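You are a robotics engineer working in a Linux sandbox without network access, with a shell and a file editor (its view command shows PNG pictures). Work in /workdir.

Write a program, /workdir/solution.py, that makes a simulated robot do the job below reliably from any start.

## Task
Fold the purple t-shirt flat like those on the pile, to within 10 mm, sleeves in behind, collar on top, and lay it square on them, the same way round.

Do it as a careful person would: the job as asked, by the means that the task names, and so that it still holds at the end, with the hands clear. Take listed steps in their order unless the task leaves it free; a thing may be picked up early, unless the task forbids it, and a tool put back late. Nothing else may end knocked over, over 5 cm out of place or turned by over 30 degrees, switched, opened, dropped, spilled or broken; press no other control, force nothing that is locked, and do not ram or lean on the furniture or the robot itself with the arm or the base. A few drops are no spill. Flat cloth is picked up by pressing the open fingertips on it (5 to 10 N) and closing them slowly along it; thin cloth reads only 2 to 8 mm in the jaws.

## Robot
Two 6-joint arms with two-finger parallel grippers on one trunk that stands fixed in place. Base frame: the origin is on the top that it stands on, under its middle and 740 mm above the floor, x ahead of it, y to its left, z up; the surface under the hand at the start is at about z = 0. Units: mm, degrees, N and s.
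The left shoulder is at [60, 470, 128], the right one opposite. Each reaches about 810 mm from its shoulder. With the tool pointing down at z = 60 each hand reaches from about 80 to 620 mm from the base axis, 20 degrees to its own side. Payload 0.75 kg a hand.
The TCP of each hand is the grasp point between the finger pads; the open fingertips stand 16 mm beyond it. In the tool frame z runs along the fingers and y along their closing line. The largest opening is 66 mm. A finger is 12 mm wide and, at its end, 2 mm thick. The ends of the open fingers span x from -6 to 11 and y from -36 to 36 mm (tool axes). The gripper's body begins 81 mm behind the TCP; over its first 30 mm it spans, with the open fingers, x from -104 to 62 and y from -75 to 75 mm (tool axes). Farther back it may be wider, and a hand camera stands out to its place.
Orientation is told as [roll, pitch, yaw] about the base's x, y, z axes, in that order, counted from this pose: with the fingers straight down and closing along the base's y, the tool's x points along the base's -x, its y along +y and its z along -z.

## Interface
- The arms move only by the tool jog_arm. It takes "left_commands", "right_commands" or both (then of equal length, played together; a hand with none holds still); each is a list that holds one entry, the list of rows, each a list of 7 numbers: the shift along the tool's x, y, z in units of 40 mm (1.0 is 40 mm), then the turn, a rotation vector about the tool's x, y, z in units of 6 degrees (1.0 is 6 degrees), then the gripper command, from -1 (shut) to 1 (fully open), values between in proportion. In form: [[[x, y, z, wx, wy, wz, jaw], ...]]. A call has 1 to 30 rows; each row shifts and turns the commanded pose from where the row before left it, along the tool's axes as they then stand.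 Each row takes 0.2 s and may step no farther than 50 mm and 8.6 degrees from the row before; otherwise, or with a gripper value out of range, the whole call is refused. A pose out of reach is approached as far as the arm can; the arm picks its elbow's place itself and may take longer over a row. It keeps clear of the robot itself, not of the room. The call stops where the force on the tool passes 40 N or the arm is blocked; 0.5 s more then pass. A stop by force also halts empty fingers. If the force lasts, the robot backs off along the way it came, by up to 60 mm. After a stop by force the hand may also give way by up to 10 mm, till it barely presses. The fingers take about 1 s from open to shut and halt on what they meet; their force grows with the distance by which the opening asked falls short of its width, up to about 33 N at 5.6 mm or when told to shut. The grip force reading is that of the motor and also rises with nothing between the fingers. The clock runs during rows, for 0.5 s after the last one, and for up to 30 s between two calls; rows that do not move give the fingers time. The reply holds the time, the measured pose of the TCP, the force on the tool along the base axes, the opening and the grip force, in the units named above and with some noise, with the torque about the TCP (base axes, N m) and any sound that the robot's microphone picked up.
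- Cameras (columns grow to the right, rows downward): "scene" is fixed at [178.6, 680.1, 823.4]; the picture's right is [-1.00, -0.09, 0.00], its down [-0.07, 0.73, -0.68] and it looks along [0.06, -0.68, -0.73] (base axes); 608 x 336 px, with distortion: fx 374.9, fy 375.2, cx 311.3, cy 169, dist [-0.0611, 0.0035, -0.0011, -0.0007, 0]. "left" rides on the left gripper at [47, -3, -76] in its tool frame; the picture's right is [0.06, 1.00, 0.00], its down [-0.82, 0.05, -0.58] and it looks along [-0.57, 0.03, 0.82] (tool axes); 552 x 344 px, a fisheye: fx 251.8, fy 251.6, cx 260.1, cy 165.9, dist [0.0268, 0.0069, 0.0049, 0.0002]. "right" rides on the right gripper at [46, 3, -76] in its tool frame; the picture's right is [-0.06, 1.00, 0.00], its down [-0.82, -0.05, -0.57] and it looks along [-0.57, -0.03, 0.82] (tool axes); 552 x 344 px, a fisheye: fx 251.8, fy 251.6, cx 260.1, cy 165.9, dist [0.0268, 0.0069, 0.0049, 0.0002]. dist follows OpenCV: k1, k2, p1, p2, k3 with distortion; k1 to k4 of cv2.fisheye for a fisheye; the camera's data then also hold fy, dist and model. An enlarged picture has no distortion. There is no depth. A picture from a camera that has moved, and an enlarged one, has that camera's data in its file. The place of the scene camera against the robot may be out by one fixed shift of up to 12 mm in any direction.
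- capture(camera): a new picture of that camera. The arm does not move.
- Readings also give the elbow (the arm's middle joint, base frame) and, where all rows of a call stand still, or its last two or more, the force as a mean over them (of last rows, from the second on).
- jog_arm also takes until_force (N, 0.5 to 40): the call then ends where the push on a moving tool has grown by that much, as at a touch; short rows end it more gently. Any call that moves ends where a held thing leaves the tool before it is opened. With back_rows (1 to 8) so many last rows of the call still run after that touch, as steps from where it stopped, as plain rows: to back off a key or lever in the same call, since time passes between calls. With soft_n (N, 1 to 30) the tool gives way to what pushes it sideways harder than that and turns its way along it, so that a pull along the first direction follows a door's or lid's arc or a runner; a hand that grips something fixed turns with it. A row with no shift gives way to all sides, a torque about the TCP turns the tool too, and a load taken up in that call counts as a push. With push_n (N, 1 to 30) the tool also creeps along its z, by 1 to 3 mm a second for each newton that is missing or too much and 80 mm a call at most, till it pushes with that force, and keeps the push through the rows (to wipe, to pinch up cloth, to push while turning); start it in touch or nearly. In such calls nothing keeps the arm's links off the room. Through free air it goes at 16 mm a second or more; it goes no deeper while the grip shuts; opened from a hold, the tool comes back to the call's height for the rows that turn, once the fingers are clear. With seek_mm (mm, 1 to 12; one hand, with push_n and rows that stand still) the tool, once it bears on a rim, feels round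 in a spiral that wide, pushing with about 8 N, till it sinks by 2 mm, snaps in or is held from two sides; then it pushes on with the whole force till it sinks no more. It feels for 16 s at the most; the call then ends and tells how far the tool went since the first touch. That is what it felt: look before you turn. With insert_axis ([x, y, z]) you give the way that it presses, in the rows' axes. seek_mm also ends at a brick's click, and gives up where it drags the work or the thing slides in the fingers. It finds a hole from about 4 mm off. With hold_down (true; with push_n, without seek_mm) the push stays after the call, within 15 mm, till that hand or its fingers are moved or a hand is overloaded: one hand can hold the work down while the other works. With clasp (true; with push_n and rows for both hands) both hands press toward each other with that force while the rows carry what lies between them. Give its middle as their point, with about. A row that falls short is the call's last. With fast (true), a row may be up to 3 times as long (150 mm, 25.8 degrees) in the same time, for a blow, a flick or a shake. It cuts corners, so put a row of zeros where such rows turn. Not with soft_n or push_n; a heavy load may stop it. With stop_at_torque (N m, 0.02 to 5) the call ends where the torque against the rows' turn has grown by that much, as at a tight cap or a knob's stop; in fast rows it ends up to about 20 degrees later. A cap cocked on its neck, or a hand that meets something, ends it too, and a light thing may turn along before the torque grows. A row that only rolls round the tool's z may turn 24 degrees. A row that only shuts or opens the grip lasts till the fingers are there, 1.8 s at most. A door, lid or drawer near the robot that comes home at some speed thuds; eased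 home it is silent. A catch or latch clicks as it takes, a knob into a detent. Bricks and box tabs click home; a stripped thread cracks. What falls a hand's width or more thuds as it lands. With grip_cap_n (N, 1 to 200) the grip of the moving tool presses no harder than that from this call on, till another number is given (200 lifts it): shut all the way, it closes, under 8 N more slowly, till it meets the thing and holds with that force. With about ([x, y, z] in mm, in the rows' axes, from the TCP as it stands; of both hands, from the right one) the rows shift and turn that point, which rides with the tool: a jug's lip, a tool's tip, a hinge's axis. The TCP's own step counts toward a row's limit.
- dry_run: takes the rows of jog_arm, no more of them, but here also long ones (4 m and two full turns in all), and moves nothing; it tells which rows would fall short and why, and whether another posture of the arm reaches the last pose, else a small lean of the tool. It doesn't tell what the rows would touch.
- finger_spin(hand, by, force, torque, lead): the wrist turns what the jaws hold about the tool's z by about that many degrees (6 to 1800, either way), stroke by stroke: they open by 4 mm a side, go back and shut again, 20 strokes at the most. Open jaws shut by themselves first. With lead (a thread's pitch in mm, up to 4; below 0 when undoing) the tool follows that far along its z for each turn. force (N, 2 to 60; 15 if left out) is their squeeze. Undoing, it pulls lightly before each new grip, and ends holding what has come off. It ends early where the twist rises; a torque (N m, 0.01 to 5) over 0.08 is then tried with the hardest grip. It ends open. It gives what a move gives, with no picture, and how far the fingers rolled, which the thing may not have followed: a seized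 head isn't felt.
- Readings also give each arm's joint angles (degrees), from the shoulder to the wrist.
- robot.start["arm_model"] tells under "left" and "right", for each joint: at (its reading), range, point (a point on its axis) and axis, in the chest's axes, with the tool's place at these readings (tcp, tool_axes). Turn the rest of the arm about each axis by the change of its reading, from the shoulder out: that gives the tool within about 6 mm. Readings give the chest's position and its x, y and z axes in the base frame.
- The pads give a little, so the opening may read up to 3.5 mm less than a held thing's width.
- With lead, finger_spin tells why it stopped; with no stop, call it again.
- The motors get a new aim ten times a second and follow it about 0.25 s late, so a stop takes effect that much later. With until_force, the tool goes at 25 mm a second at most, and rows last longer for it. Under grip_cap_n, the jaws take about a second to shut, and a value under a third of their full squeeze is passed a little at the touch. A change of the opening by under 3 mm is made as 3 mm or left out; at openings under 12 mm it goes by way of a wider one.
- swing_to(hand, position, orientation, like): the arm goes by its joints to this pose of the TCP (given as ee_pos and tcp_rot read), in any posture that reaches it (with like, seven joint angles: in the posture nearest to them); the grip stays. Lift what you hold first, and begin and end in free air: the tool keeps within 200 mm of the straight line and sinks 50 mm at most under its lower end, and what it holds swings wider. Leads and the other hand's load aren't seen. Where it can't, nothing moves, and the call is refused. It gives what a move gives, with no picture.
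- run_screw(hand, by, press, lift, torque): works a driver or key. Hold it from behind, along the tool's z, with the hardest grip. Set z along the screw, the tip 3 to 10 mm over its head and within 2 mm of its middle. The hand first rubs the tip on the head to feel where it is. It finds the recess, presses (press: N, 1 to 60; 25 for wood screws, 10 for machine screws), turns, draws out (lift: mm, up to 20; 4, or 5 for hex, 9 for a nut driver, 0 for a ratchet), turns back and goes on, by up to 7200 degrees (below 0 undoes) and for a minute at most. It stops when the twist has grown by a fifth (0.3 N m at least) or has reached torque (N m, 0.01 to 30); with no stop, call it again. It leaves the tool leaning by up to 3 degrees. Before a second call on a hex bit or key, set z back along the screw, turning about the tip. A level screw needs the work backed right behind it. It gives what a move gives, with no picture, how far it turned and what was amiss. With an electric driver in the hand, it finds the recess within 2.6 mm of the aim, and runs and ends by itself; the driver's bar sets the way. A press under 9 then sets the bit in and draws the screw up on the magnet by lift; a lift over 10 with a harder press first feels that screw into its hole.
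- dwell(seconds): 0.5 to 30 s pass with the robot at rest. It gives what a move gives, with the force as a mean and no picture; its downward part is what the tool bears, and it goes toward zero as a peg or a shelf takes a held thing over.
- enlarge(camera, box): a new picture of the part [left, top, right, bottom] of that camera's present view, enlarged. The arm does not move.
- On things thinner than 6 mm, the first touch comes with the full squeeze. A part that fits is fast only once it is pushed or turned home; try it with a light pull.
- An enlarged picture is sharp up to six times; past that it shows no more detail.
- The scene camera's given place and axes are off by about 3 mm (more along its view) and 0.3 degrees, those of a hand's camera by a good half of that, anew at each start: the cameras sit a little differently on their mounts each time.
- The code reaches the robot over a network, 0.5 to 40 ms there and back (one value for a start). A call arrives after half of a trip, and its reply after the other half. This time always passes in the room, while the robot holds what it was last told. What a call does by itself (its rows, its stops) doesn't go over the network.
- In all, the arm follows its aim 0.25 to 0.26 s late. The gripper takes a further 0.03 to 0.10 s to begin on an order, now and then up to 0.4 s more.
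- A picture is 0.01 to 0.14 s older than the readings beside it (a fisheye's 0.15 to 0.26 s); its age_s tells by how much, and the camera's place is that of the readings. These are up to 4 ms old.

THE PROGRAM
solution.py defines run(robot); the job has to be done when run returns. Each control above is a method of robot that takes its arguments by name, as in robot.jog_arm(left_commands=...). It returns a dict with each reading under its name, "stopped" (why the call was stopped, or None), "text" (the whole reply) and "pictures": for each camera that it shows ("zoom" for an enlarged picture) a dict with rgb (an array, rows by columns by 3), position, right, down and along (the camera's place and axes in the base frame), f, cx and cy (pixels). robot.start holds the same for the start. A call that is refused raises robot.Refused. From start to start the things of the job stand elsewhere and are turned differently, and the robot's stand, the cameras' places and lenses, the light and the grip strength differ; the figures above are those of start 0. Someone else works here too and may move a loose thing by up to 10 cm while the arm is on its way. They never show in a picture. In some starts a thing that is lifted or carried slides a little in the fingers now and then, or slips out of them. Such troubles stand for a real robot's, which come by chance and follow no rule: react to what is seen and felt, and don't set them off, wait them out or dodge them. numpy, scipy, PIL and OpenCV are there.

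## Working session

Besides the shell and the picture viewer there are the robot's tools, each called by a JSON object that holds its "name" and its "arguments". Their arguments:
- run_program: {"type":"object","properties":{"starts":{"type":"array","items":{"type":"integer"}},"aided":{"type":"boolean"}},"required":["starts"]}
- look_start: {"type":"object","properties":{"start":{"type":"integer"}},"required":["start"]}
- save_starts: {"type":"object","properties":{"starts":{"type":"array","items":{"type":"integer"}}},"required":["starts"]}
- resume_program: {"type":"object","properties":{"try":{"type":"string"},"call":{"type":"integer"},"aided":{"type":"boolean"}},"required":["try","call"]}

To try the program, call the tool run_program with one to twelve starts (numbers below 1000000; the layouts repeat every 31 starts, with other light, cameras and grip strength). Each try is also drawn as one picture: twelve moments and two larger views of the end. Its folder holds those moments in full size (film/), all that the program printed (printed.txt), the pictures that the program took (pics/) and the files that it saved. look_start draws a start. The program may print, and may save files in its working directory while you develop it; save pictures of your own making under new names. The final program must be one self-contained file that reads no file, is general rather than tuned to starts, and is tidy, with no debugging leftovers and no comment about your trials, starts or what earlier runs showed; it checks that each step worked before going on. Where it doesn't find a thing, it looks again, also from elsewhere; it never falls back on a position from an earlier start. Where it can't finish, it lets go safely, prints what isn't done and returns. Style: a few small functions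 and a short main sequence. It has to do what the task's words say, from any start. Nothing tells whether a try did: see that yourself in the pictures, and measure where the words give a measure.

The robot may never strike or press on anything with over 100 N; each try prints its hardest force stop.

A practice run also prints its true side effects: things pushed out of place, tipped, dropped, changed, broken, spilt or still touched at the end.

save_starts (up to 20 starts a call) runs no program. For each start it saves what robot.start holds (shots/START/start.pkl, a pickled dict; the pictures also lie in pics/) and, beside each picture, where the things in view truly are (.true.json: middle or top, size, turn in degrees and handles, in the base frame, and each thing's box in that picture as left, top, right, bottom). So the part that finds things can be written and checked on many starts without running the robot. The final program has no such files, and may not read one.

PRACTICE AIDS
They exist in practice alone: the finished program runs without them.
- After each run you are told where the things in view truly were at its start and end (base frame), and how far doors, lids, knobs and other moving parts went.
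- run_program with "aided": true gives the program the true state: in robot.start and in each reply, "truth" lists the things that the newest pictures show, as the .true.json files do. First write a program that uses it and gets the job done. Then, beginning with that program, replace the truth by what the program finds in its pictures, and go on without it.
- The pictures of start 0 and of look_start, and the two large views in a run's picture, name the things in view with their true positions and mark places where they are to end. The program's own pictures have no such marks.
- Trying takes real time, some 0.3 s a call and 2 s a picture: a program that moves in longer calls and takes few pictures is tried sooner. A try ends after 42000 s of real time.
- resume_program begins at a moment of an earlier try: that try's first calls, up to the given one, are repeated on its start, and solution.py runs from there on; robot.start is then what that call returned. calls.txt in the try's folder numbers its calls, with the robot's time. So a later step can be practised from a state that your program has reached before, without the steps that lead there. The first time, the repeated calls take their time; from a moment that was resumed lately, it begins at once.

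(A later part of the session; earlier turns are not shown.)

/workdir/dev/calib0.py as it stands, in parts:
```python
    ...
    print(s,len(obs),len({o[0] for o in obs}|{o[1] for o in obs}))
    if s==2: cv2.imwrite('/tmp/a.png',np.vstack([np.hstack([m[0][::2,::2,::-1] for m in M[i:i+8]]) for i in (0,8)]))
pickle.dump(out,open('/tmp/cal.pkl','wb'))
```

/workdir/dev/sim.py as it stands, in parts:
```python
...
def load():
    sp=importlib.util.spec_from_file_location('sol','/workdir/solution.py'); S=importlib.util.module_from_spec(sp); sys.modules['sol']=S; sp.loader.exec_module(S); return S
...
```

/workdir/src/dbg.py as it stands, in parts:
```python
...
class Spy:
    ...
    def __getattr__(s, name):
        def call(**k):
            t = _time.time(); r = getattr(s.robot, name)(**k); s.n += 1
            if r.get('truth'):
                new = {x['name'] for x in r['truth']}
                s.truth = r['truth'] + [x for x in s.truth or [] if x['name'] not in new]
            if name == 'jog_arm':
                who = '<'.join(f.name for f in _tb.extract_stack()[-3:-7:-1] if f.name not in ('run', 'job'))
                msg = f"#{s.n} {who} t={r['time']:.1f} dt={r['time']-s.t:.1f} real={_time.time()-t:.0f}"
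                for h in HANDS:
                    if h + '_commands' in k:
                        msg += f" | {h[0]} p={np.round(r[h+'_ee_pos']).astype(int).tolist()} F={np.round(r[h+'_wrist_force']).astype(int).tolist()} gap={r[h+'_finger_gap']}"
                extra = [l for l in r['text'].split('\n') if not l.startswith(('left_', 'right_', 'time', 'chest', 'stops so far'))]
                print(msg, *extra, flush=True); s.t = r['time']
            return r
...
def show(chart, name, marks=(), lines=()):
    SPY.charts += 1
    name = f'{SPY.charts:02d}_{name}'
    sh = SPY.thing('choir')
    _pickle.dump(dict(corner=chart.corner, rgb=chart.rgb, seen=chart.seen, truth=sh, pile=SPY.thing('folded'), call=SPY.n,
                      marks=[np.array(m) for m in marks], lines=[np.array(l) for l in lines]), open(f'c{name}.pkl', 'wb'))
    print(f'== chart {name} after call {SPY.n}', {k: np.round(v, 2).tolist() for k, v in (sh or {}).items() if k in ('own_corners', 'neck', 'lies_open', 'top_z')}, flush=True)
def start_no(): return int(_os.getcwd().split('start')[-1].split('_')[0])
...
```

```bash
cd /workdir/dev; cat > charts.py <<'E'
"""charts.py RUN scale ncol [x0,x1,y0,y1] start:pattern ...  -> /tmp/a.png (x up, y left)"""
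import sys,glob,pickle,numpy as np,cv2,os,re
run=sys.argv[1]; sc=float(sys.argv[2]); nc=int(sys.argv[3]); win=sys.argv[4]; ims=[]
for a in sys.argv[5:]:
    s,pat=(a.split(':')+['*'])[:2]; r=run
    if '/' in s: r,s=s.split('/')
    d=f'/workdir/runs/{r}_start{s}' if r!='m' else f'/tmp/m_start{s}'
    fs=[f for f in sorted(glob.glob(d+'/c[0-9]*.pkl')) if pat=='*' or re.search(pat,os.path.basename(f)[1:-4])]
    if os.environ.get('LAST'): fs=fs[-int(os.environ['LAST']):]
    for f in fs:
        c=pickle.load(open(f,'rb')); H,W=c['seen'].shape; cell=c.get('cell',2.)
        if win=='all': x0,y0=c['corner']; x1,y1=x0+H*cell,y0+W*cell
        elif win[0]=='c':
            R=float(win[1:]); m=np.concatenate([np.reshape(l,(-1,2)) for l in c['lines']]) if c['lines'] else np.array([c['corner']+np.array([H,W])*cell/2]); m=(m.min(0)+m.max(0))/2; x0,x1,y0,y1=m[0]-R,m[0]+R,m[1]-R,m[1]+R
        else: x0,x1,y0,y1=map(float,win.split(','))
        h,w=int((x1-x0)*sc),int((y1-y0)*sc)
        M=np.float32([[-1/sc/cell,0,(y1-c['corner'][1])/cell],[0,-1/sc/cell,(x1-c['corner'][0])/cell]])
        src=c['rgb'][:,:,::-1]
        if sc*cell<0.8: src=cv2.GaussianBlur(src,(0,0),0.35/(sc*cell))
        im=cv2.warpAffine(src,M,(w,h),flags=cv2.WARP_INVERSE_MAP|cv2.INTER_LINEAR)
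        g=float(os.environ.get('GAM',0.8)); im=(255*(im/255.)**g).astype(np.uint8)
        px=lambda p:np.c_[(y1-np.atleast_2d(p)[:,1])*sc,(x1-np.atleast_2d(p)[:,0])*sc].round().astype(np.int32)
        if not os.environ.get('NOL'):
            for l in c['lines']: cv2.polylines(im,[px(l)],True,(0,200,0),1)
        for m in c['marks']: cv2.drawMarker(im,tuple(px(m)[0]),(0,255,255),0,9)
        t=c['truth']
        if t and not os.environ.get('NOT'):
            for k,p in enumerate(t['own_corners']+[t['neck']]): cv2.circle(im,tuple(px(p)[0]),2,[(0,0,255),(0,128,255),(255,255,0),(0,255,0),(255,255,255)][k],-1)
        if c['pile'] and os.environ.get('PILE'):
            p=c['pile']; a=np.radians(p['yaw']); R=np.array([[np.cos(a),np.sin(a)],[-np.sin(a),np.cos(a)]])
            cv2.polylines(im,[px(np.array([[1,1],[1,-1],[-1,-1],[-1,1]])*[94.5,114.5]@R+p['centre'][:2])],True,(0,0,255),1)
        n=f"{s} {os.path.basename(f)[1:-4]}"+(f" z{t['top_z']:.0f}" if t else '')
        cv2.putText(im,n,(2,11),0,0.4,(0,0,0),3); cv2.putText(im,n,(2,11),0,0.4,(0,255,255),1); ims.append(im)
    if os.environ.get('ROW'):
        while len(ims)%nc: ims.append(np.zeros_like(ims[0]))
h=max(i.shape[0] for i in ims); w=max(i.shape[1] for i in ims)
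ims=[np.pad(i,((0,h-i.shape[0]+1),(0,w-i.shape[1]+1),(0,0))) for i in ims]
while len(ims)%nc: ims.append(np.zeros_like(ims[0]))
cv2.imwrite(os.environ.get('OUT','/tmp/a.png'),np.vstack([np.hstack(ims[i:i+nc]) for i in range(0,len(ims),nc)]))
E
for s in 2 11 17 5 22 29; do echo "--- $s"; grep -v "^#.*gap=[0-9.]* *$" ../runs/007_start$s/log.txt | grep -v "^==" | cut -c1-330; done; PILE=1 python charts.py 007 0.38 3 -500,760,-650,650 2:02 11:01 17:02 5:02 22:02 29:02
```

```text
--- 2
Fri Jan  1 19:59:27 2027
#1 take<cover t=5.6 dt=5.6 real=3 | l p=[196, 251, 402] F=[1, -3, 4] gap=66.0 | r p=[294, -510, 303] F=[3, 1, 2] gap=66.0 left joints allow a turn about the tool's z of: [60.0, -280.0] right joints allow a turn about the tool's z of: [170.0, -170.0]
#3 take<cover t=8.1 dt=2.5 real=2 | l p=[173, 315, 399] F=[-2, -1, 2] gap=66.0 left joints allow a turn about the tool's z of: [10.0, -330.0]
#5 take<cover t=14.7 dt=6.6 real=4 | l p=[290, 500, 303] F=[-2, 0, -2] gap=66.0 | r p=[303, -235, 364] F=[-2, -4, -4] gap=66.0 left joints allow a turn about the tool's z of: [170.0, -180.0] right joints allow a turn about the tool's z of: [240.0, -100.0]
#6 take<cover t=15.8 dt=1.1 real=1 | l p=[290, 509, 301] F=[-2, -1, -2] gap=66.0 | r p=[296, -224, 366] F=[-2, -6, -5] gap=66.0 left joints allow a turn about the tool's z of: [170.0, -170.0] right joints allow a turn about the tool's z of: [240.0, -100.0]
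#8 take<cover t=18.1 dt=2.3 real=1 | r p=[265, -230, 426] F=[-1, -1, -3] gap=66.0 right joints allow a turn about the tool's z of: [290.0, -50.0]
spots [array([ 302.3, -116.2])]
#10 take<calibrate t=25.1 dt=7.0 real=4 | l p=[281, -15, 290] F=[-1, 5, -2] gap=66.0 | r p=[309, -482, 323] F=[3, 1, 3] gap=66.0 left joints allow a turn about the tool's z of: [30.0, -310.0] right joints allow a turn about the tool's z of: [190.0, -150.0]
#11 take<calibrate t=27.0 dt=1.9 real=1 | l p=[153, -93, 283] F=[1, 6, 0] gap=66.0 | r p=[293, -510, 304] F=[3, 0, 3] gap=66.0 left joints allow a turn about the tool's z of: [10.0, -330.0] right joints allow a turn about the tool's z of: [170.0, -170.0]
#13 take<calibrate t=30.7 dt=3.7 real=2 | l p=[339, -40, 266] F=[-6, 6, -4] gap=66.0 left joints allow a turn about the tool's z of: [30.0, -320.0]
#15 take<calibrate t=34.0 dt=3.3 real=2 | l p=[336, -3, 218] F=[3, -5, 1] gap=66.0 left joints allow a turn about the tool's z of: [110.0, -240.0]
#17 take<calibrate t=37.9 dt=3.9 real=2 | l p=[279, 8, 240] F=[-3, 6, -2] gap=66.0 left joints allow a turn about the tool's z of: [140.0, -200.0]
#19 take<calibrate t=42.0 dt=4.1 real=3 | l p=[302, -51, 243] F=[-6, 6, -1] gap=66.0 left joints allow a turn about the tool's z of: [220.0, -120.0]
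#21 take<calibrate t=44.8 dt=2.8 real=2 | l p=[274, -13, 282] F=[4, -4, 0] gap=66.0 left joints allow a turn about the tool's z of: [280.0, -60.0]
#23 take<calibrate t=46.9 dt=2.1 real=1 | l p=[283, 44, 373] F=[-4, 4, -5] gap=66.0 left joints allow a turn about the tool's z of: [320.0, -20.0]
#25 take<calibrate t=49.0 dt=2.1 real=1 | l p=[298, -155, 356] F=[-2, 3, 0] gap=66.0 left joints allow a turn about the tool's z of: [330.0, -10.0]
#27 take<calibrate t=55.7 dt=6.7 real=4 | l p=[294, 510, 303] F=[3, 0, 3] gap=66.0 | r p=[309, -87, 368] F=[-2, -6, -5] gap=66.0 left joints allow a turn about the tool's z of: [170.0, -170.0] right joints allow a turn about the tool's z of: [330.0, -10.0]
#28 take<calibrate t=56.4 dt=0.7 real=1 | l p=[294, 510, 303] F=[3, -1, 2] gap=66.0 | r p=[309, -86, 369] F=[-2, -5, -5] gap=66.0 left joints allow a turn about the tool's z of: [170.0, -170.0] right joints allow a turn about the tool's z of: [330.0, -10.0]
#30 take<calibrate t=59.1 dt=2.7 real=2 | r p=[302, -208, 327] F=[1, 3, 3] gap=66.0 right joints allow a turn about the tool's z of: [270.0, -80.0]
#32 take<calibrate t=61.6 dt=2.5 real=2 | r p=[272, -96, 298] F=[0, -6, 0] gap=66.0 right joints allow a turn about the tool's z of: [240.0, -110.0]
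#34 take<calibrate t=65.8 dt=4.2 real=3 | r p=[278, -223, 348] F=[1, 2, 0] gap=66.0 right joints allow a turn about the tool's z of: [160.0, -180.0]
#36 take<calibrate t=69.7 dt=3.9 real=2 | r p=[283, -224, 274] F=[0, 0, 1] gap=66.0 right joints allow a turn about the tool's z of: [140.0, -200.0]
#38 take<calibrate t=72.1 dt=2.4 real=1 | r p=[294, -147, 445] F=[-6, -3, -6] gap=66.0 right joints allow a turn about the tool's z of: [50.0, -290.0]
#40 take<calibrate t=75.2 dt=3.1 real=2 | r p=[181, -62, 247] F=[0, 5, 2] gap=66.0 right joints allow a turn about the tool's z of: [20.0, -320.0]
#42 take<calibrate t=78.7 dt=3.5 real=2 | r p=[412, -161, 398] F=[4, 3, 3] gap=66.0 right joints allow a turn about the tool's z of: [20.0, -320.0]
CAL [ 261.6 -121.9   55.7] 0.87 {'left': array([ 0.4,  0.1,  0.2, -2.7,  1.4, -3.9]), 'right': array([-0.2,  0. ,  0.5,  3.8, -0.1, -3.6])} {'name': 'folded purple t-shirt', 'centre': [284.0, -121.0, 52.0], 'size': [189.0, 229.0, 21.0], 'yaw': -89.0, 'tilt': 0, 'foot_top_z': [42.0, 62.0]}
#44 take<calibrate t=87.1 dt=8.4 real=5 | l p=[269, -45, 309] F=[-1, 5, -3] gap=66.0 | r p=[312, -505, 307] F=[3, 0, 2] gap=66.0 left joints allow a turn about the tool's z of: [20.0, -330.0] right joints allow a turn about the tool's z of: [160.0, -180.0]
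#45 take<calibrate t=88.4 dt=1.3 real=1 | l p=[220, -80, 312] F=[-1, 3, 0] gap=66.0 | r p=[291, -522, 307] F=[2, 0, 3] gap=66.0 left joints allow a turn about the tool's z of: [10.0, -340.0] right joints allow a turn about the tool's z of: [170.0, -170.0]
#47 take<calibrate t=90.7 dt=2.3 real=2 | l p=[246, -142, 270] F=[0, 9, -1] gap=66.0 left joints allow a turn about the tool's z of: [60.0, -280.0]
#49 take<calibrate t=93.7 dt=3.0 real=2 | l p=[269, -32, 211] F=[0, -7, 1] gap=66.0 left joints allow a turn about the tool's z of: [90.0, -250.0]
#51 take<calibrate t=96.2 dt=2.5 real=2 | l p=[253, -11, 249] F=[1, -1, 3] gap=66.0 left joints allow a turn about the tool's z of: [130.0, -210.0]
#53 take<calibrate t=99.7 dt=3.5 real=2 | l p=[165, -21, 268] F=[0, 7, -3] gap=66.0 left joints allow a turn about the tool's z of: [160.0, -180.0]
#55 take<calibrate t=104.3 dt=4.6 real=3 | l p=[209, -33, 298] F=[3, -5, 1] gap=66.0 left joints allow a turn about the tool's z of: [230.0, -110.0]
#57 take<calibrate t=106.8 dt=2.5 real=2 | l p=[236, 28, 288] F=[2, -4, 2] gap=66.0 left joints allow a turn about the tool's z of: [290.0, -60.0]
#59 take<calibrate t=109.4 dt=2.6 real=2 | l p=[262, -87, 294] F=[-3, 5, -2] gap=66.0 left joints allow a turn about the tool's z of: [300.0, -40.0]
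#61 take<calibrate t=116.0 dt=6.6 real=4 | l p=[354, 455, 305] F=[3, -1, 2] gap=66.0 | r p=[282, -66, 282] F=[0, 1, 2] gap=66.0 left joints allow a turn about the tool's z of: [190.0, -160.0] right joints allow a turn about the tool's z of: [310.0, -30.0]
#62 take<calibrate t=117.9 dt=1.9 real=1 | l p=[296, 518, 305] F=[3, 0, 3] gap=66.0 | r p=[179, 6, 274] F=[0, 2, 2] gap=66.0 left joints allow a turn about the tool's z of: [170.0, -180.0] right joints allow a turn about the tool's z of: [330.0, -10.0]
#64 take<calibrate t=121.8 dt=3.9 real=2 | r p=[314, -128, 352] F=[0, -5, -2] gap=66.0 right joints allow a turn about the tool's z of: [260.0, -80.0]
#66 take<calibrate t=125.0 dt=3.2 real=2 | r p=[321, -166, 253] F=[5, 5, 2] gap=66.0 right joints allow a turn about the tool's z of: [240.0, -100.0]
#68 take<calibrate t=129.7 dt=4.7 real=3 | r p=[249, -131, 258] F=[0, 4, -1] gap=66.0 right joints allow a turn about the tool's z of: [210.0, -130.0]
#70 take<calibrate t=134.2 dt=4.5 real=3 | r p=[262, -105, 236] F=[-2, -7, -2] gap=66.0 right joints allow a turn about the tool's z of: [130.0, -210.0]
#72 take<calibrate t=138.2 dt=4.0 real=3 | r p=[280, -214, 410] F=[3, 3, 4] gap=66.0 right joints allow a turn about the tool's z of: [60.0, -280.0]
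#74 take<calibrate t=140.9 dt=2.7 real=2 | r p=[274, -149, 345] F=[3, 2, 2] gap=66.0 right joints allow a turn about the tool's z of: [20.0, -320.0]
#76 take<calibrate t=144.1 dt=3.2 real=2 | r p=[248, -192, 292] F=[0, -2, -2] gap=66.0 right joints allow a turn about the tool's z of: [0.0, -340.0]
CAL [ 263.4 -121.1   54.3] 1.13 {'left': array([ 0.6, -0.1,  0.2, -2.5,  1.5, -3.4]), 'right': array([-0.5,  0.2,  0.5,  3.8, -0.3, -3.7])} {'name': 'folded purple t-shirt', 'centre': [284.0, -121.0, 52.0], 'size': [189.0, 229.0, 21.0], 'yaw': -89.0, 'tilt': 0, 'foot_top_z': [42.0, 62.0]}
#78 take<cover t=147.9 dt=3.8 real=2 | l p=[295, 518, 304] F=[0, 0, 0] gap=66.0 | r p=[266, -112, 386] F=[-3, -2, -3] gap=66.0 left joints allow a turn about the tool's z of: [170.0, -170.0] right joints allow a turn about the tool's z of: [40.0, -300.0]
#80 take<cover t=151.7 dt=3.8 real=2 | l p=[373, 168, 418] F=[-5, 3, -6] gap=66.0 | r p=[289, -517, 308] F=[2, 1, 2] gap=66.0 left joints allow a turn about the tool's z of: [260.0, -80.0] right joints allow a turn about the tool's z of: [170.0, -180.0]
#82 take<cover t=153.4 dt=1.7 real=1 | l p=[285, 206, 384] F=[4, -2, 3] gap=66.0 left joints allow a turn about the tool's z of: [280.0, -60.0]
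#84 take<cover t=155.4 dt=2.0 real=1 | l p=[160, 40, 365] F=[-2, 7, -5] gap=66.0 left joints allow a turn about the tool's z of: [330.0, -20.0]
left 3 [array([-33.2,  10.4,  44.1, -24.7, 102. , -93.8]), array([ -31. ,   -8.4,   76.3,  -33.9,   98.1, -110. ]), array([ -77.4,   15.4,   42.9,    1.3,  107.6, -155.6])]
#86 take<cover t=159.3 dt=3.9 real=2 | l p=[298, 515, 306] F=[3, 0, 2] gap=66.0 | r p=[132, -97, 516] F=[0, -2, -4] gap=66.0 left joints allow a turn about the tool's z of: [170.0, -170.0] right joints allow a turn about the tool's z of: [60.0, -290.0]
#88 take<cover t=161.6 dt=2.3 real=1 | r p=[422, -51, 384] F=[-6, -5, -5] gap=66.0 right joints allow a turn about the tool's z of: [30.0, -310.0]
#90 take<cover t=164.1 dt=2.5 real=2 | r p=[94, 82, 405] F=[1, 7, 4] gap=66.0 right joints allow a turn about the tool's z of: [30.0, -310.0]
right 3 [array([ 63.7, -16.4,  71.4,  32.7,  69.6, 114.8]), array([ 39.6,  15.7,  53.2,  29.9,  68.3, 135.6]), array([ 81.1,  11.4,  56.9,  17.5,  60. , 143.2])]
END Fri Jan  1 20:01:43 2027
--- 11
Fri Jan  1 19:59:27 2027
#1 take<cover t=5.6 dt=5.6 real=4 | l p=[195, 250, 398] F=[0, 0, -2] gap=65.9 | r p=[292, -510, 303] F=[3, 1, 2] gap=65.9 left joints allow a turn about the tool's z of: [60.0, -280.0] right joints allow a turn about the tool's z of: [170.0, -170.0]
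#3 take<cover t=8.1 dt=2.5 real=2 | l p=[174, 314, 398] F=[-2, -1, 2] gap=65.9 left joints allow a turn about the tool's z of: [10.0, -330.0]
#5 take<cover t=14.6 dt=6.5 real=5 | l p=[289, 502, 304] F=[-2, -1, -2] gap=65.9 | r p=[304, -235, 363] F=[-2, -4, -4] gap=65.9 left joints allow a turn about the tool's z of: [170.0, -180.0] right joints allow a turn about the tool's z of: [240.0, -100.0]
#6 take<cover t=15.8 dt=1.2 real=1 | l p=[290, 511, 302] F=[-2, -1, -3] gap=65.9 | r p=[298, -224, 366] F=[-2, -5, -4] gap=65.9 left joints allow a turn about the tool's z of: [170.0, -170.0] right joints allow a turn about the tool's z of: [240.0, -100.0]
#8 take<cover t=18.1 dt=2.3 real=1 | r p=[268, -230, 427] F=[1, -1, -3] gap=65.9 right joints allow a turn about the tool's z of: [290.0, -50.0]
spots [array([  16.7, -187.7])]
#10 take<calibrate t=24.1 dt=6.0 real=4 | l p=[80, -210, 264] F=[-1, 7, -2] gap=65.9 | r p=[293, -510, 305] F=[2, 1, 3] gap=65.9 left joints allow a turn about the tool's z of: [330.0, -10.0] right joints allow a turn about the tool's z of: [170.0, -170.0]
#12 take<calibrate t=25.8 dt=1.7 real=1 | l p=[23, -159, 239] F=[1, -6, 0] gap=65.9 left joints allow a turn about the tool's z of: [270.0, -80.0]
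#14 take<calibrate t=28.3 dt=2.5 real=2 | l p=[60, -74, 325] F=[-3, 8, -2] gap=65.9 left joints allow a turn about the tool's z of: [260.0, -90.0]
#16 take<calibrate t=31.2 dt=2.9 real=2 | l p=[79, -72, 204] F=[2, -6, 1] gap=65.9 left joints allow a turn about the tool's z of: [210.0, -130.0]
#18 take<calibrate t=35.6 dt=4.4 real=3 | l p=[52, -128, 230] F=[0, 5, -1] gap=65.9 left joints allow a turn about the tool's z of: [100.0, -240.0]
#20 take<calibrate t=39.3 dt=3.7 real=2 | l p=[100, -139, 294] F=[0, -4, -1] gap=65.9 left joints allow a turn about the tool's z of: [80.0, -260.0]
#22 take<calibrate t=41.4 dt=2.1 real=1 | l p=[99, -99, 357] F=[2, 6, -4] gap=65.9 left joints allow a turn about the tool's z of: [60.0, -280.0]
#24 take<calibrate t=43.3 dt=1.9 real=1 | l p=[100, -60, 312] F=[0, -6, 3] gap=65.9 left joints allow a turn about the tool's z of: [20.0, -330.0]
#26 take<calibrate t=50.0 dt=6.7 real=4 | l p=[294, 510, 304] F=[2, 1, 2] gap=65.9 | r p=[34, -112, 304] F=[1, -5, -4] gap=65.9 left joints allow a turn about the tool's z of: [170.0, -170.0] right joints allow a turn about the tool's z of: [10.0, -340.0]
#27 take<calibrate t=50.9 dt=0.9 real=1 | l p=[293, 510, 304] F=[2, 0, 2] gap=65.9 | r p=[34, -112, 304] F=[2, -4, -4] gap=65.9 left joints allow a turn about the tool's z of: [170.0, -170.0] right joints allow a turn about the tool's z of: [10.0, -340.0]
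#29 take<calibrate t=54.0 dt=3.1 real=2 | r p=[16, -42, 383] F=[-2, -4, -3] gap=65.9 right joints allow a turn about the tool's z of: [50.0, -290.0]
#31 take<calibrate t=56.3 dt=2.3 real=2 | r p=[-111, -169, 194] F=[0, 3, 1] gap=65.9 right joints allow a turn about the tool's z of: [60.0, -280.0]
#33 take<calibrate t=59.0 dt=2.7 real=2 | r p=[35, -292, 366] F=[0, 3, 1] gap=65.9 right joints allow a turn about the tool's z of: [110.0, -230.0]
#35 take<calibrate t=64.2 dt=5.2 real=3 | r p=[-48, -292, 291] F=[2, -2, -2] gap=65.9 right joints allow a turn about the tool's z of: [150.0, -190.0]
#37 take<calibrate t=67.5 dt=3.3 real=2 | r p=[144, -230, 212] F=[0, 1, 1] gap=65.9 right joints allow a turn about the tool's z of: [190.0, -150.0]
#39 take<calibrate t=73.0 dt=5.5 real=4 | r p=[124, -237, 401] F=[0, 2, 1] gap=65.9 right joints allow a turn about the tool's z of: [290.0, -60.0]
#41 take<calibrate t=76.2 dt=3.2 real=2 | r p=[129, -206, 346] F=[-2, -3, -3] gap=65.9 right joints allow a turn about the tool's z of: [330.0, -10.0]
CAL [  -2.3 -196.7   57.3] 1.24 {'left': array([ 0.4,  0.1,  0.3, -1.4,  0.5,  2.3]), 'right': array([ 0.2, -0. ,  0. ,  2. , -0.2, -1.7])} {'name': 'folded purple t-shirt', 'centre': [15.0, -194.0, 52.0], 'size': [189.0, 229.0, 21.0], 'yaw': -92.0, 'tilt': 0, 'foot_top_z': [42.0, 62.0]}
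#43 take<calibrate t=84.4 dt=8.2 real=5 | l p=[157, -183, 274] F=[-2, 6, -3] gap=65.9 | r p=[292, -518, 306] F=[3, 0, 4] gap=65.9 left joints allow a turn about the tool's z of: [10.0, -330.0] right joints allow a turn about the tool's z of: [170.0, -170.0]
#44 take<calibrate t=85.3 dt=0.9 real=1 | l p=[157, -184, 274] F=[-2, 6, -2] gap=65.9 | r p=[292, -518, 306] F=[3, 0, 2] gap=65.9 left joints allow a turn about the tool's z of: [10.0, -330.0] right joints allow a turn about the tool's z of: [170.0, -170.0]
#46 take<calibrate t=88.3 dt=3.0 real=2 | l p=[86, -66, 276] F=[1, -9, 3] gap=65.9 left joints allow a turn about the tool's z of: [80.0, -260.0]
#48 take<calibrate t=90.2 dt=1.9 real=1 | l p=[67, -130, 243] F=[-1, -1, 1] gap=65.9 left hand out of reach, approached as far as the arm can: row 7 (row 7: the arm would meet the robot's body; short by 4.0 mm and 2.0 degrees) left joints allow a turn about the tool's z of: [10.0, -260.0]
Traceback (most recent call last):
  File "solution.py", line 385, in run
    try: job(SPY)
         ~~~^^^^^
  File "solution.py", line 338, in job
    mark, mis = eyes.calibrate(mark); print('CAL', mark, round(mis, 2), arms.offset, robot.thing('folded'))
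< truncated lines 93-239 >
...n about the tool's z of: [80.0, -260.0]
#42 take<calibrate t=77.1 dt=2.4 real=1 | r p=[36, 112, 299] F=[1, 6, 2] gap=66.0 right joints allow a turn about the tool's z of: [20.0, -330.0]
CAL [ 54.2 240.5  51.5] 1.03 {'left': array([-0. , -0. ,  0. ,  2.1, -0.2,  0. ]), 'right': array([-0.1, -0.1, -0.1,  0.3,  0.1, -0.6])} {'name': 'folded purple t-shirt', 'centre': [42.0, 235.0, 52.0], 'size': [189.0, 229.0, 21.0], 'yaw': 99.0, 'tilt': 0, 'foot_top_z': [42.0, 62.0]}
#44 take<calibrate t=84.8 dt=7.7 real=5 | l p=[149, 142, 292] F=[-2, 3, -2] gap=66.0 | r p=[309, -496, 304] F=[3, 0, 2] gap=66.0 left joints allow a turn about the tool's z of: [10.0, -330.0] right joints allow a turn about the tool's z of: [170.0, -180.0]
#45 take<calibrate t=85.9 dt=1.1 real=1 | l p=[134, 134, 290] F=[-1, 4, -3] gap=66.0 | r p=[294, -511, 304] F=[2, 0, 1] gap=66.0 left joints allow a turn about the tool's z of: [10.0, -340.0] right joints allow a turn about the tool's z of: [170.0, -170.0]
#47 take<calibrate t=89.1 dt=3.2 real=2 | l p=[-56, 125, 240] F=[-2, -2, 1] gap=66.0 left joints allow a turn about the tool's z of: [10.0, -330.0]
#49 take<calibrate t=94.6 dt=5.5 real=4 | l p=[148, 316, 321] F=[0, -1, -2] gap=66.0 left joints allow a turn about the tool's z of: [90.0, -250.0]
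#51 take<calibrate t=97.6 dt=3.0 real=2 | l p=[170, 330, 255] F=[-1, 2, -1] gap=66.0 left joints allow a turn about the tool's z of: [120.0, -220.0]
#53 take<calibrate t=100.3 dt=2.7 real=2 | l p=[-82, 312, 250] F=[0, 0, -2] gap=66.0 left joints allow a turn about the tool's z of: [150.0, -190.0]
#55 take<calibrate t=105.9 dt=5.6 real=3 | l p=[64, 230, 272] F=[0, 0, -2] gap=66.0 left joints allow a turn about the tool's z of: [240.0, -100.0]
#57 take<calibrate t=108.6 dt=2.7 real=2 | l p=[-7, 332, 384] F=[1, 0, -2] gap=66.0 left joints allow a turn about the tool's z of: [330.0, -20.0]
#59 take<calibrate t=111.6 dt=3.0 real=2 | l p=[60, 101, 268] F=[0, 0, 2] gap=66.0 left joints allow a turn about the tool's z of: [330.0, -10.0]
#61 take<calibrate t=118.2 dt=6.6 real=4 | l p=[309, 465, 294] F=[0, -1, -2] gap=66.0 | r p=[189, 216, 264] F=[-1, -8, -2] gap=66.0 left joints allow a turn about the tool's z of: [190.0, -160.0] right joints allow a turn about the tool's z of: [310.0, -30.0]
#62 take<calibrate t=119.8 dt=1.6 real=1 | l p=[292, 505, 299] F=[0, -1, -2] gap=66.0 | r p=[64, 260, 246] F=[2, -8, -1] gap=66.0 left joints allow a turn about the tool's z of: [170.0, -170.0] right joints allow a turn about the tool's z of: [320.0, -20.0]
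#64 take<calibrate t=123.3 dt=3.5 real=2 | r p=[124, 98, 252] F=[-1, 8, 2] gap=66.0 right joints allow a turn about the tool's z of: [250.0, -90.0]
#66 take<calibrate t=128.7 dt=5.4 real=3 | r p=[33, 94, 286] F=[-3, -8, -2] gap=66.0 right joints allow a turn about the tool's z of: [130.0, -210.0]
#68 take<calibrate t=130.9 dt=2.2 real=1 | r p=[58, 93, 225] F=[3, 5, 0] gap=66.0 right joints allow a turn about the tool's z of: [120.0, -230.0]
#70 take<calibrate t=132.8 dt=1.9 real=1 | r p=[34, 82, 258] F=[0, -4, -2] gap=66.0 right joints allow a turn about the tool's z of: [90.0, -250.0]
#72 take<calibrate t=135.4 dt=2.6 real=2 | r p=[66, 181, 195] F=[-3, -6, 0] gap=66.0 right joints allow a turn about the tool's z of: [70.0, -270.0]
#74 take<calibrate t=138.2 dt=2.8 real=2 | r p=[164, 183, 278] F=[2, 5, -2] gap=66.0 right joints allow a turn about the tool's z of: [60.0, -290.0]
#76 take<calibrate t=140.5 dt=2.3 real=1 | r p=[80, 214, 190] F=[0, -7, -2] gap=66.0 right joints allow a turn about the tool's z of: [20.0, -320.0]
CAL [ 57.5 239.3  51.8] 1.11 {'left': array([-0.1, -0. , -0.1,  2.4, -0.1,  0.4]), 'right': array([-0.4, -0.3, -0. ,  0.3,  0.2, -0.5])} {'name': 'folded purple t-shirt', 'centre': [42.0, 235.0, 52.0], 'size': [189.0, 229.0, 21.0], 'yaw': 99.0, 'tilt': 0, 'foot_top_z': [42.0, 62.0]}
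#78 take<cover t=146.6 dt=6.1 real=4 | l p=[71, 224, 335] F=[0, -1, -1] gap=66.0 | r p=[295, -507, 305] F=[3, 0, 2] gap=66.0 left joints allow a turn about the tool's z of: [260.0, -80.0] right joints allow a turn about the tool's z of: [170.0, -170.0]
#80 take<cover t=148.4 dt=1.8 real=1 | l p=[-36, 294, 269] F=[1, -2, 1] gap=66.0 left joints allow a turn about the tool's z of: [270.0, -80.0]
#82 take<cover t=154.8 dt=6.4 real=4 | l p=[349, 314, 364] F=[-2, 1, -2] gap=66.0 left joints allow a turn about the tool's z of: [40.0, -300.0]
#84 take<cover t=161.3 dt=6.5 real=4 | l p=[347, 153, 406] F=[-1, 0, 0] gap=66.0 left joints allow a turn about the tool's z of: [250.0, -90.0]
#85 take<cover t=162.1 dt=0.8 real=0 | l p=[347, 153, 405] F=[-1, -1, 0] gap=66.0 | r p=[294, -508, 305] F=[2, 0, 0] gap=66.0 left joints allow a turn about the tool's z of: [250.0, -90.0] right joints allow a turn about the tool's z of: [170.0, -170.0]
#87 take<cover t=164.0 dt=1.9 real=1 | l p=[165, 232, 448] F=[2, -1, 3] gap=66.0 left joints allow a turn about the tool's z of: [300.0, -40.0]
left 3 [array([-47.5, -21.1,  94.6,  33. ,  81.8, 129.2]), array([-29. ,  11.7,  50.6, -45.3, 104.2, -79.8]), array([ -55.6,  -26.5,   77.5,  -14. ,   96.8, -129.4])]
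#89 take<cover t=167.7 dt=3.7 real=2 | l p=[293, 502, 304] F=[2, 0, 2] gap=66.0 | r p=[126, -89, 518] F=[0, -3, -4] gap=66.0 left joints allow a turn about the tool's z of: [170.0, -170.0] right joints allow a turn about the tool's z of: [60.0, -280.0]
#91 take<cover t=170.1 dt=2.4 real=1 | r p=[420, -46, 381] F=[-5, -3, -4] gap=66.0 right joints allow a turn about the tool's z of: [40.0, -300.0]
#93 take<cover t=172.6 dt=2.5 real=1 | r p=[89, 88, 405] F=[1, 7, 4] gap=66.0 right joints allow a turn about the tool's z of: [30.0, -310.0]
right 3 [array([ 63.4, -14.8,  70.2,  36.2,  70. , 112.1]), array([ 39.1,  16.2,  54. ,  33.4,  67.8, 132.5]), array([ 80.5,  12.8,  55.2,  21.4,  60.8, 140.2])]
END Fri Jan  1 20:01:50 2027
--- 29
Fri Jan  1 19:59:27 2027
#1 take<cover t=3.2 dt=3.2 real=2 | l p=[251, 359, 504] F=[2, -1, 5] gap=66.0 | r p=[293, -510, 304] F=[3, 0, 3] gap=66.0 left joints allow a turn about the tool's z of: [270.0, -70.0] right joints allow a turn about the tool's z of: [170.0, -170.0]
#3 take<cover t=5.2 dt=2.0 real=1 | l p=[193, 226, 389] F=[1, 0, 3] gap=66.0 left joints allow a turn about the tool's z of: [320.0, -20.0]
#5 take<cover t=9.4 dt=4.2 real=3 | l p=[292, 513, 300] F=[2, 0, 4] gap=66.0 | r p=[296, -222, 364] F=[-2, -5, -4] gap=66.0 left joints allow a turn about the tool's z of: [170.0, -170.0] right joints allow a turn about the tool's z of: [240.0, -100.0]
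#7 take<cover t=11.7 dt=2.3 real=1 | r p=[264, -230, 426] F=[0, -1, -4] gap=66.0 right joints allow a turn about the tool's z of: [290.0, -50.0]
spots [array([ 86.7, 259.9]), array([142.1, 285.1])]
#9 take<calibrate t=17.7 dt=6.0 real=4 | l p=[54, 303, 281] F=[1, -1, 2] gap=66.0 | r p=[292, -509, 304] F=[3, 1, 3] gap=66.0 left joints allow a turn about the tool's z of: [330.0, -10.0] right joints allow a turn about the tool's z of: [170.0, -170.0]
#11 take<calibrate t=22.1 dt=4.4 real=3 | l p=[5, 321, 281] F=[-1, -1, 2] gap=66.0 left joints allow a turn about the tool's z of: [270.0, -80.0]
#13 take<calibrate t=25.9 dt=3.8 real=2 | l p=[86, 195, 324] F=[-2, 2, -1] gap=66.0 left joints allow a turn about the tool's z of: [240.0, -100.0]
#15 take<calibrate t=31.1 dt=5.2 real=3 | l p=[52, 341, 244] F=[-2, -3, 0] gap=66.0 left joints allow a turn about the tool's z of: [170.0, -180.0]
#17 take<calibrate t=35.2 dt=4.1 real=3 | l p=[191, 376, 241] F=[-1, -1, -2] gap=66.0 left joints allow a turn about the tool's z of: [140.0, -200.0]
#19 take<calibrate t=39.8 dt=4.6 real=3 | l p=[-13, 328, 392] F=[0, 0, -2] gap=66.0 left joints allow a turn about the tool's z of: [50.0, -300.0]
#21 take<calibrate t=46.4 dt=6.6 real=4 | l p=[356, 381, 333] F=[-2, 1, -3] gap=66.0 left joints allow a turn about the tool's z of: [30.0, -310.0]
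#22 take<calibrate t=48.7 dt=2.3 real=2 | l p=[160, 135, 306] F=[1, 3, -2] gap=66.0 left joints allow a turn about the tool's z of: [30.0, -310.0]
#24 take<calibrate t=51.7 dt=3.0 real=2 | l p=[94, 304, 263] F=[-1, -2, 2] gap=66.0 left joints allow a turn about the tool's z of: [20.0, -320.0]
#26 take<calibrate t=58.0 dt=6.3 real=4 | l p=[288, 512, 298] F=[-3, -1, -2] gap=66.0 | r p=[6, 159, 413] F=[1, -6, -4] gap=66.0 left joints allow a turn about the tool's z of: [170.0, -170.0] right joints allow a turn about the tool's z of: [10.0, -340.0]
#28 take<calibrate t=60.5 dt=2.5 real=2 | r p=[257, 172, 255] F=[0, 0, 1] gap=66.0 right joints allow a turn about the tool's z of: [60.0, -280.0]
#30 take<calibrate t=63.1 dt=2.6 real=2 | r p=[111, 36, 215] F=[2, 5, 1] gap=66.0 right joints allow a turn about the tool's z of: [90.0, -250.0]
#32 take<calibrate t=65.9 dt=2.8 real=2 | r p=[43, 26, 252] F=[-2, -6, -1] gap=66.0 right joints allow a turn about the tool's z of: [150.0, -190.0]
#34 take<calibrate t=69.7 dt=3.8 real=2 | r p=[184, 67, 259] F=[-2, -8, -3] gap=66.0 right joints allow a turn about the tool's z of: [210.0, -130.0]
#36 take<calibrate t=73.4 dt=3.7 real=2 | r p=[119, 56, 320] F=[0, 6, 0] gap=66.0 right joints allow a turn about the tool's z of: [220.0, -130.0]
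#38 take<calibrate t=75.4 dt=2.0 real=1 | r p=[264, 131, 400] F=[-2, -6, -4] gap=66.0 right joints allow a turn about the tool's z of: [310.0, -40.0]
#40 take<calibrate t=77.4 dt=2.0 real=1 | r p=[149, -2, 312] F=[1, 6, 2] gap=66.0 right joints allow a turn about the tool's z of: [330.0, -10.0]
CAL [104.2 268.7  56.6] 0.59 {'left': array([0.1, 0. , 0. , 0.8, 0.4, 3.8]), 'right': array([ 0.9,  0.1,  0.1, -1.7, -1.6, -1.3])} {'name': 'folded purple t-shirt', 'centre': [94.0, 261.0, 52.0], 'size': [189.0, 229.0, 21.0], 'yaw': 114.0, 'tilt': 0, 'foot_top_z': [42.0, 62.0]}
#42 take<calibrate t=85.3 dt=7.9 real=5 | l p=[65, 309, 323] F=[1, -2, 3] gap=66.0 | r p=[337, -424, 303] F=[3, 0, 2] gap=66.0 left joints allow a turn about the tool's z of: [60.0, -290.0] right joints allow a turn about the tool's z of: [200.0, -140.0]
#43 take<calibrate t=87.6 dt=2.3 real=2 | l p=[6, 324, 325] F=[-1, 1, 2] gap=66.0 | r p=[288, -507, 304] F=[3, 0, 3] gap=66.0 left joints allow a turn about the tool's z of: [30.0, -310.0] right joints allow a turn about the tool's z of: [170.0, -170.0]
#45 take<calibrate t=91.0 dt=3.4 real=2 | l p=[258, 265, 322] F=[-3, 1, -3] gap=66.0 left joints allow a turn about the tool's z of: [20.0, -320.0]
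#47 take<calibrate t=94.3 dt=3.3 real=2 | l p=[201, 348, 328] F=[0, -1, -3] gap=66.0 left joints allow a turn about the tool's z of: [70.0, -270.0]
#49 take<calibrate t=97.3 dt=3.0 real=2 | l p=[223, 355, 265] F=[1, -1, 3] gap=66.0 left joints allow a turn about the tool's z of: [110.0, -230.0]
#51 take<calibrate t=100.1 dt=2.8 real=2 | l p=[-36, 338, 264] F=[-2, -2, 1] gap=66.0 left joints allow a turn about the tool's z of: [160.0, -180.0]
#53 take<calibrate t=105.7 dt=5.6 real=4 | l p=[116, 260, 283] F=[-2, 1, -2] gap=66.0 left joints allow a turn about the tool's z of: [230.0, -110.0]
#55 take<calibrate t=108.4 dt=2.7 real=2 | l p=[-9, 243, 360] F=[-1, -1, 2] gap=66.0 left joints allow a turn about the tool's z of: [340.0, -10.0]
#57 take<calibrate t=111.2 dt=2.8 real=2 | l p=[151, 234, 329] F=[-2, 2, -4] gap=66.0 left joints allow a turn about the tool's z of: [330.0, -10.0]
#59 take<calibrate t=117.9 dt=6.7 real=4 | l p=[294, 510, 301] F=[3, 0, 3] gap=66.0 | r p=[226, 82, 348] F=[-2, -4, -4] gap=66.0 left joints allow a turn about the tool's z of: [170.0, -170.0] right joints allow a turn about the tool's z of: [330.0, -10.0]
#60 take<calibrate t=118.6 dt=0.7 real=1 | l p=[294, 510, 301] F=[4, -1, 2] gap=66.0 | r p=[226, 82, 348] F=[-2, -5, -3] gap=66.0 left joints allow a turn about the tool's z of: [170.0, -170.0] right joints allow a turn about the tool's z of: [330.0, -10.0]
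#62 take<calibrate t=120.6 dt=2.0 real=1 | r p=[214, 217, 293] F=[0, 0, 2] gap=66.0 right joints allow a turn about the tool's z of: [300.0, -40.0]
#64 take<calibrate t=122.8 dt=2.2 real=1 | r p=[97, 24, 378] F=[1, 5, 2] gap=66.0 right joints allow a turn about the tool's z of: [290.0, -60.0]
#66 take<calibrate t=124.9 dt=2.1 real=1 | r p=[150, 23, 305] F=[0, -2, -1] gap=66.0 right joints allow a turn about the tool's z of: [250.0, -90.0]
#68 take<calibrate t=127.7 dt=2.8 real=2 | r p=[124, 156, 357] F=[-1, 1, 2] gap=66.0 right joints allow a turn about the tool's z of: [230.0, -110.0]
#70 take<calibrate t=134.3 dt=6.6 real=4 | r p=[133, 25, 277] F=[-5, -7, -2] gap=66.0 right joints allow a turn about the tool's z of: [140.0, -200.0]
#71 take<calibrate t=135.0 dt=0.7 real=1 | l p=[292, 510, 300] F=[2, 0, 1] gap=66.0 | r p=[134, 24, 278] F=[-5, -6, -2] gap=66.0 left joints allow a turn about the tool's z of: [170.0, -170.0] right joints allow a turn about the tool's z of: [140.0, -200.0]
#73 take<calibrate t=137.8 dt=2.8 real=2 | r p=[-7, 169, 255] F=[1, 7, 0] gap=66.0 right joints allow a turn about the tool's z of: [50.0, -220.0]
#75 take<calibrate t=140.2 dt=2.4 real=1 | r p=[128, 92, 400] F=[0, 1, -2] gap=66.0 right joints allow a turn about the tool's z of: [30.0, -310.0]
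CAL [104.5 268.6  57.7] 0.59 {'left': array([ 0.1, -0. , -0. ,  0.8,  0.5,  3.6]), 'right': array([ 0.8,  0. ,  0.1, -1.5, -1.5, -1.2])} {'name': 'folded purple t-shirt', 'centre': [94.0, 261.0, 52.0], 'size': [189.0, 229.0, 21.0], 'yaw': 114.0, 'tilt': 0, 'foot_top_z': [42.0, 62.0]}
#77 take<cover t=145.5 dt=5.3 real=3 | l p=[122, 256, 343] F=[0, 0, -3] gap=66.0 | r p=[288, -507, 305] F=[2, 0, 2] gap=66.0 left joints allow a turn about the tool's z of: [250.0, -90.0] right joints allow a turn about the tool's z of: [170.0, -170.0]
#79 take<cover t=147.3 dt=1.8 real=1 | l p=[13, 325, 276] F=[3, -2, 2] gap=66.0 left joints allow a turn about the tool's z of: [250.0, -90.0]
#81 take<cover t=150.1 dt=2.8 real=2 | l p=[356, 286, 434] F=[-3, 1, -5] gap=66.0 left joints allow a turn about the tool's z of: [270.0, -70.0]
#83 take<cover t=151.9 dt=1.8 real=1 | l p=[242, 262, 387] F=[2, 0, 3] gap=66.0 left joints allow a turn about the tool's z of: [300.0, -50.0]
left 2 [array([-18.6,  -5.1,  59.4, -24.3, 104.7, -95.9]), array([ -24.4,  -25.4,   92.2,  -35.1,   94.4, -124.6])]
#85 take<cover t=155.6 dt=3.7 real=2 | l p=[292, 510, 302] F=[1, 0, 1] gap=66.0 | r p=[124, -98, 514] F=[0, -3, -4] gap=66.0 left joints allow a turn about the tool's z of: [170.0, -170.0] right joints allow a turn about the tool's z of: [60.0, -280.0]
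#87 take<cover t=158.0 dt=2.4 real=2 | r p=[416, -52, 384] F=[-5, -4, -5] gap=66.0 right joints allow a turn about the tool's z of: [40.0, -300.0]
#89 take<cover t=160.5 dt=2.5 real=2 | r p=[89, 78, 400] F=[2, 7, 5] gap=66.0 right joints allow a turn about the tool's z of: [30.0, -310.0]
right 3 [array([ 62.1, -16.2,  72.1,  38.1,  71.3, 112.3]), array([ 38.3,  15.5,  54.5,  35.2,  69.4, 133.1]), array([ 79.8,  10.8,  58.8,  23.3,  60.7, 140.5])]
END Fri Jan  1 20:01:41 2027
```

View /tmp/a.png

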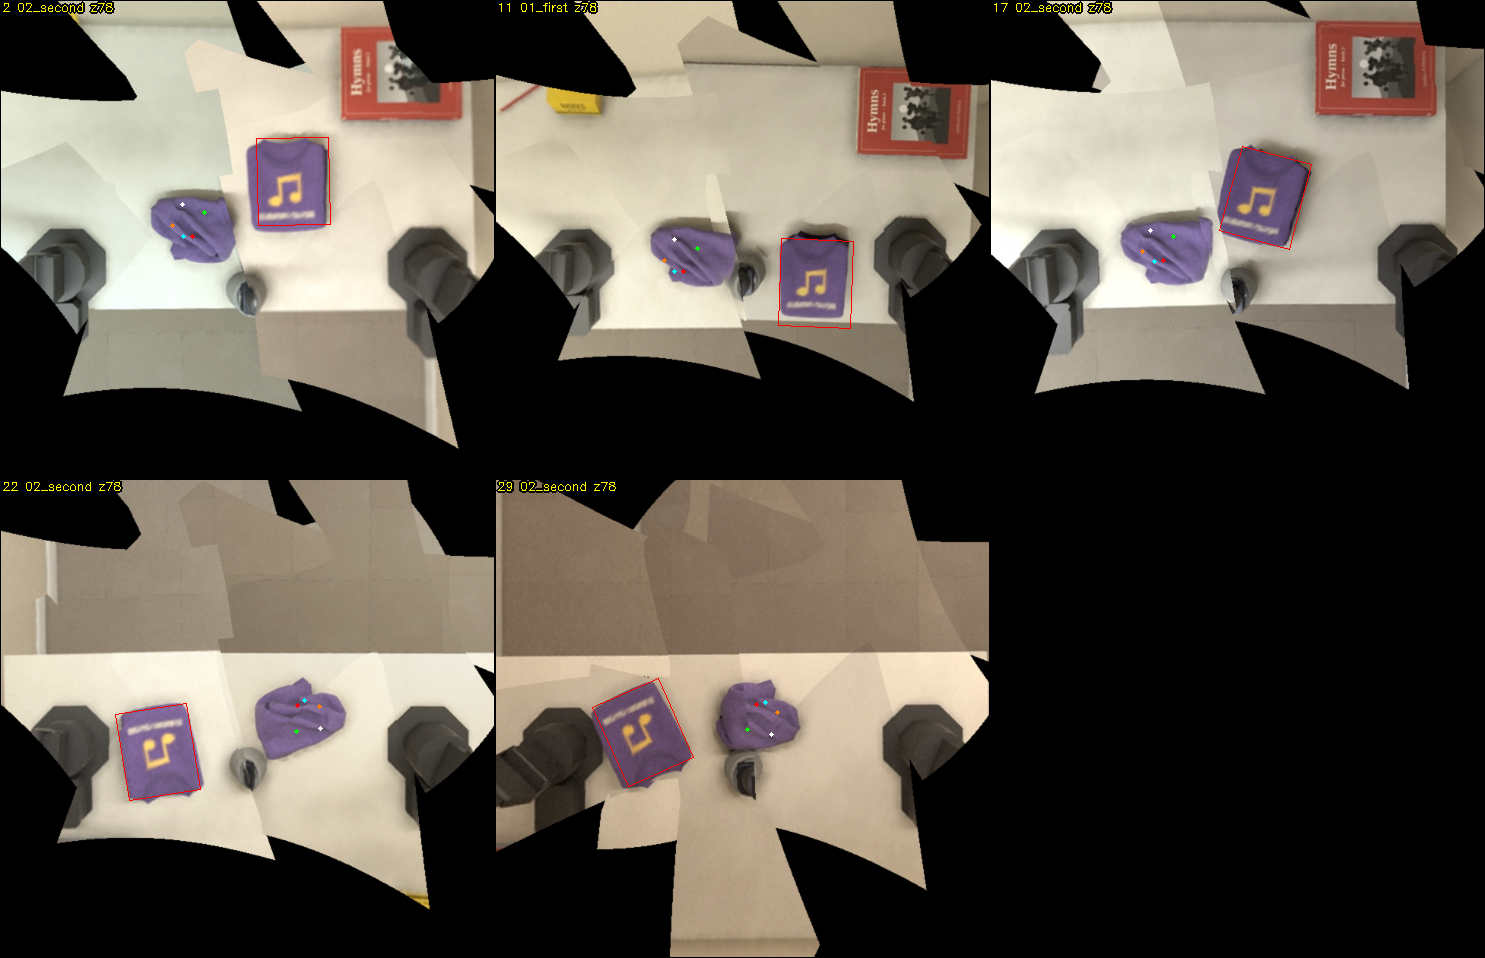

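```bash
cd /workdir/dev; sed -i "s/'chest', 'stops so far'/'chest', 'stops so far', 'left joints', 'right joints'/" ../src/dbg.py; for s in 17 5; do grep -h "^CAL\|reach\|Trouble" ../runs/007_start$s/log.txt | cut -c1-250; done; PILE=1 python charts.py 007 1.0 4 all 2:03 17:03 22:03 29:03; cp /tmp/a.png /tmp/b.png;  python charts.py 007 1.0 4 -50,350,-150,250 2:0[45] 29:0[45]; python -c "
import cv2,numpy as np; cv2.imwrite('/tmp/a.png',np.vstack([cv2.imread('/tmp/b.png'),cv2.imread('/tmp/a.png')]))"
```

```text
CAL [230.2 -73.3  56.1] 0.79 {'left': array([ 1.8, -0.1, -0.2, -0.9,  3.3,  0.8]), 'right': array([ 1.7,  0.1,  0.3, -5.4, -2.1,  0.1])} {'name': 'folded purple t-shirt', 'centre': [241.0, -74.0, 52.0], 'size': [189.0, 229.0, 21.0], 'yaw': -105.0, 't
CAL [233.9 -72.9  55.2] 0.62 {'left': array([ 2.1, -0.1, -0.2, -0.8,  3.3,  0.8]), 'right': array([ 1.5,  0.1,  0.1, -5.5, -2. ,  0.1])} {'name': 'folded purple t-shirt', 'centre': [241.0, -74.0, 52.0], 'size': [189.0, 229.0, 21.0], 'yaw': -105.0, 't
CAL [136.8 201.2  49.7] 1.33 {'left': array([ 0.2,  0. ,  0.2, -6.2,  0.4, -5.2]), 'right': array([-0. ,  0.1,  0.3,  1.2,  2.7, -1.8])} {'name': 'folded purple t-shirt', 'centre': [136.0, 196.0, 52.0], 'size': [189.0, 229.0, 21.0], 'yaw': 102.0, 'ti
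#68 take<calibrate t=127.3 dt=1.9 real=1 | r p=[156, 103, 252] F=[2, -3, 0] gap=66.0 right hand out of reach, approached as far as the arm can: row 7 (row 7: the arm would meet the robot's body; short by 7.0 mm and 4.0 degrees) right joints allow a t
    raise Trouble(self.reply["stopped"] or "a pose was out of reach")
<run_path>.Trouble: a pose was out of reach
```

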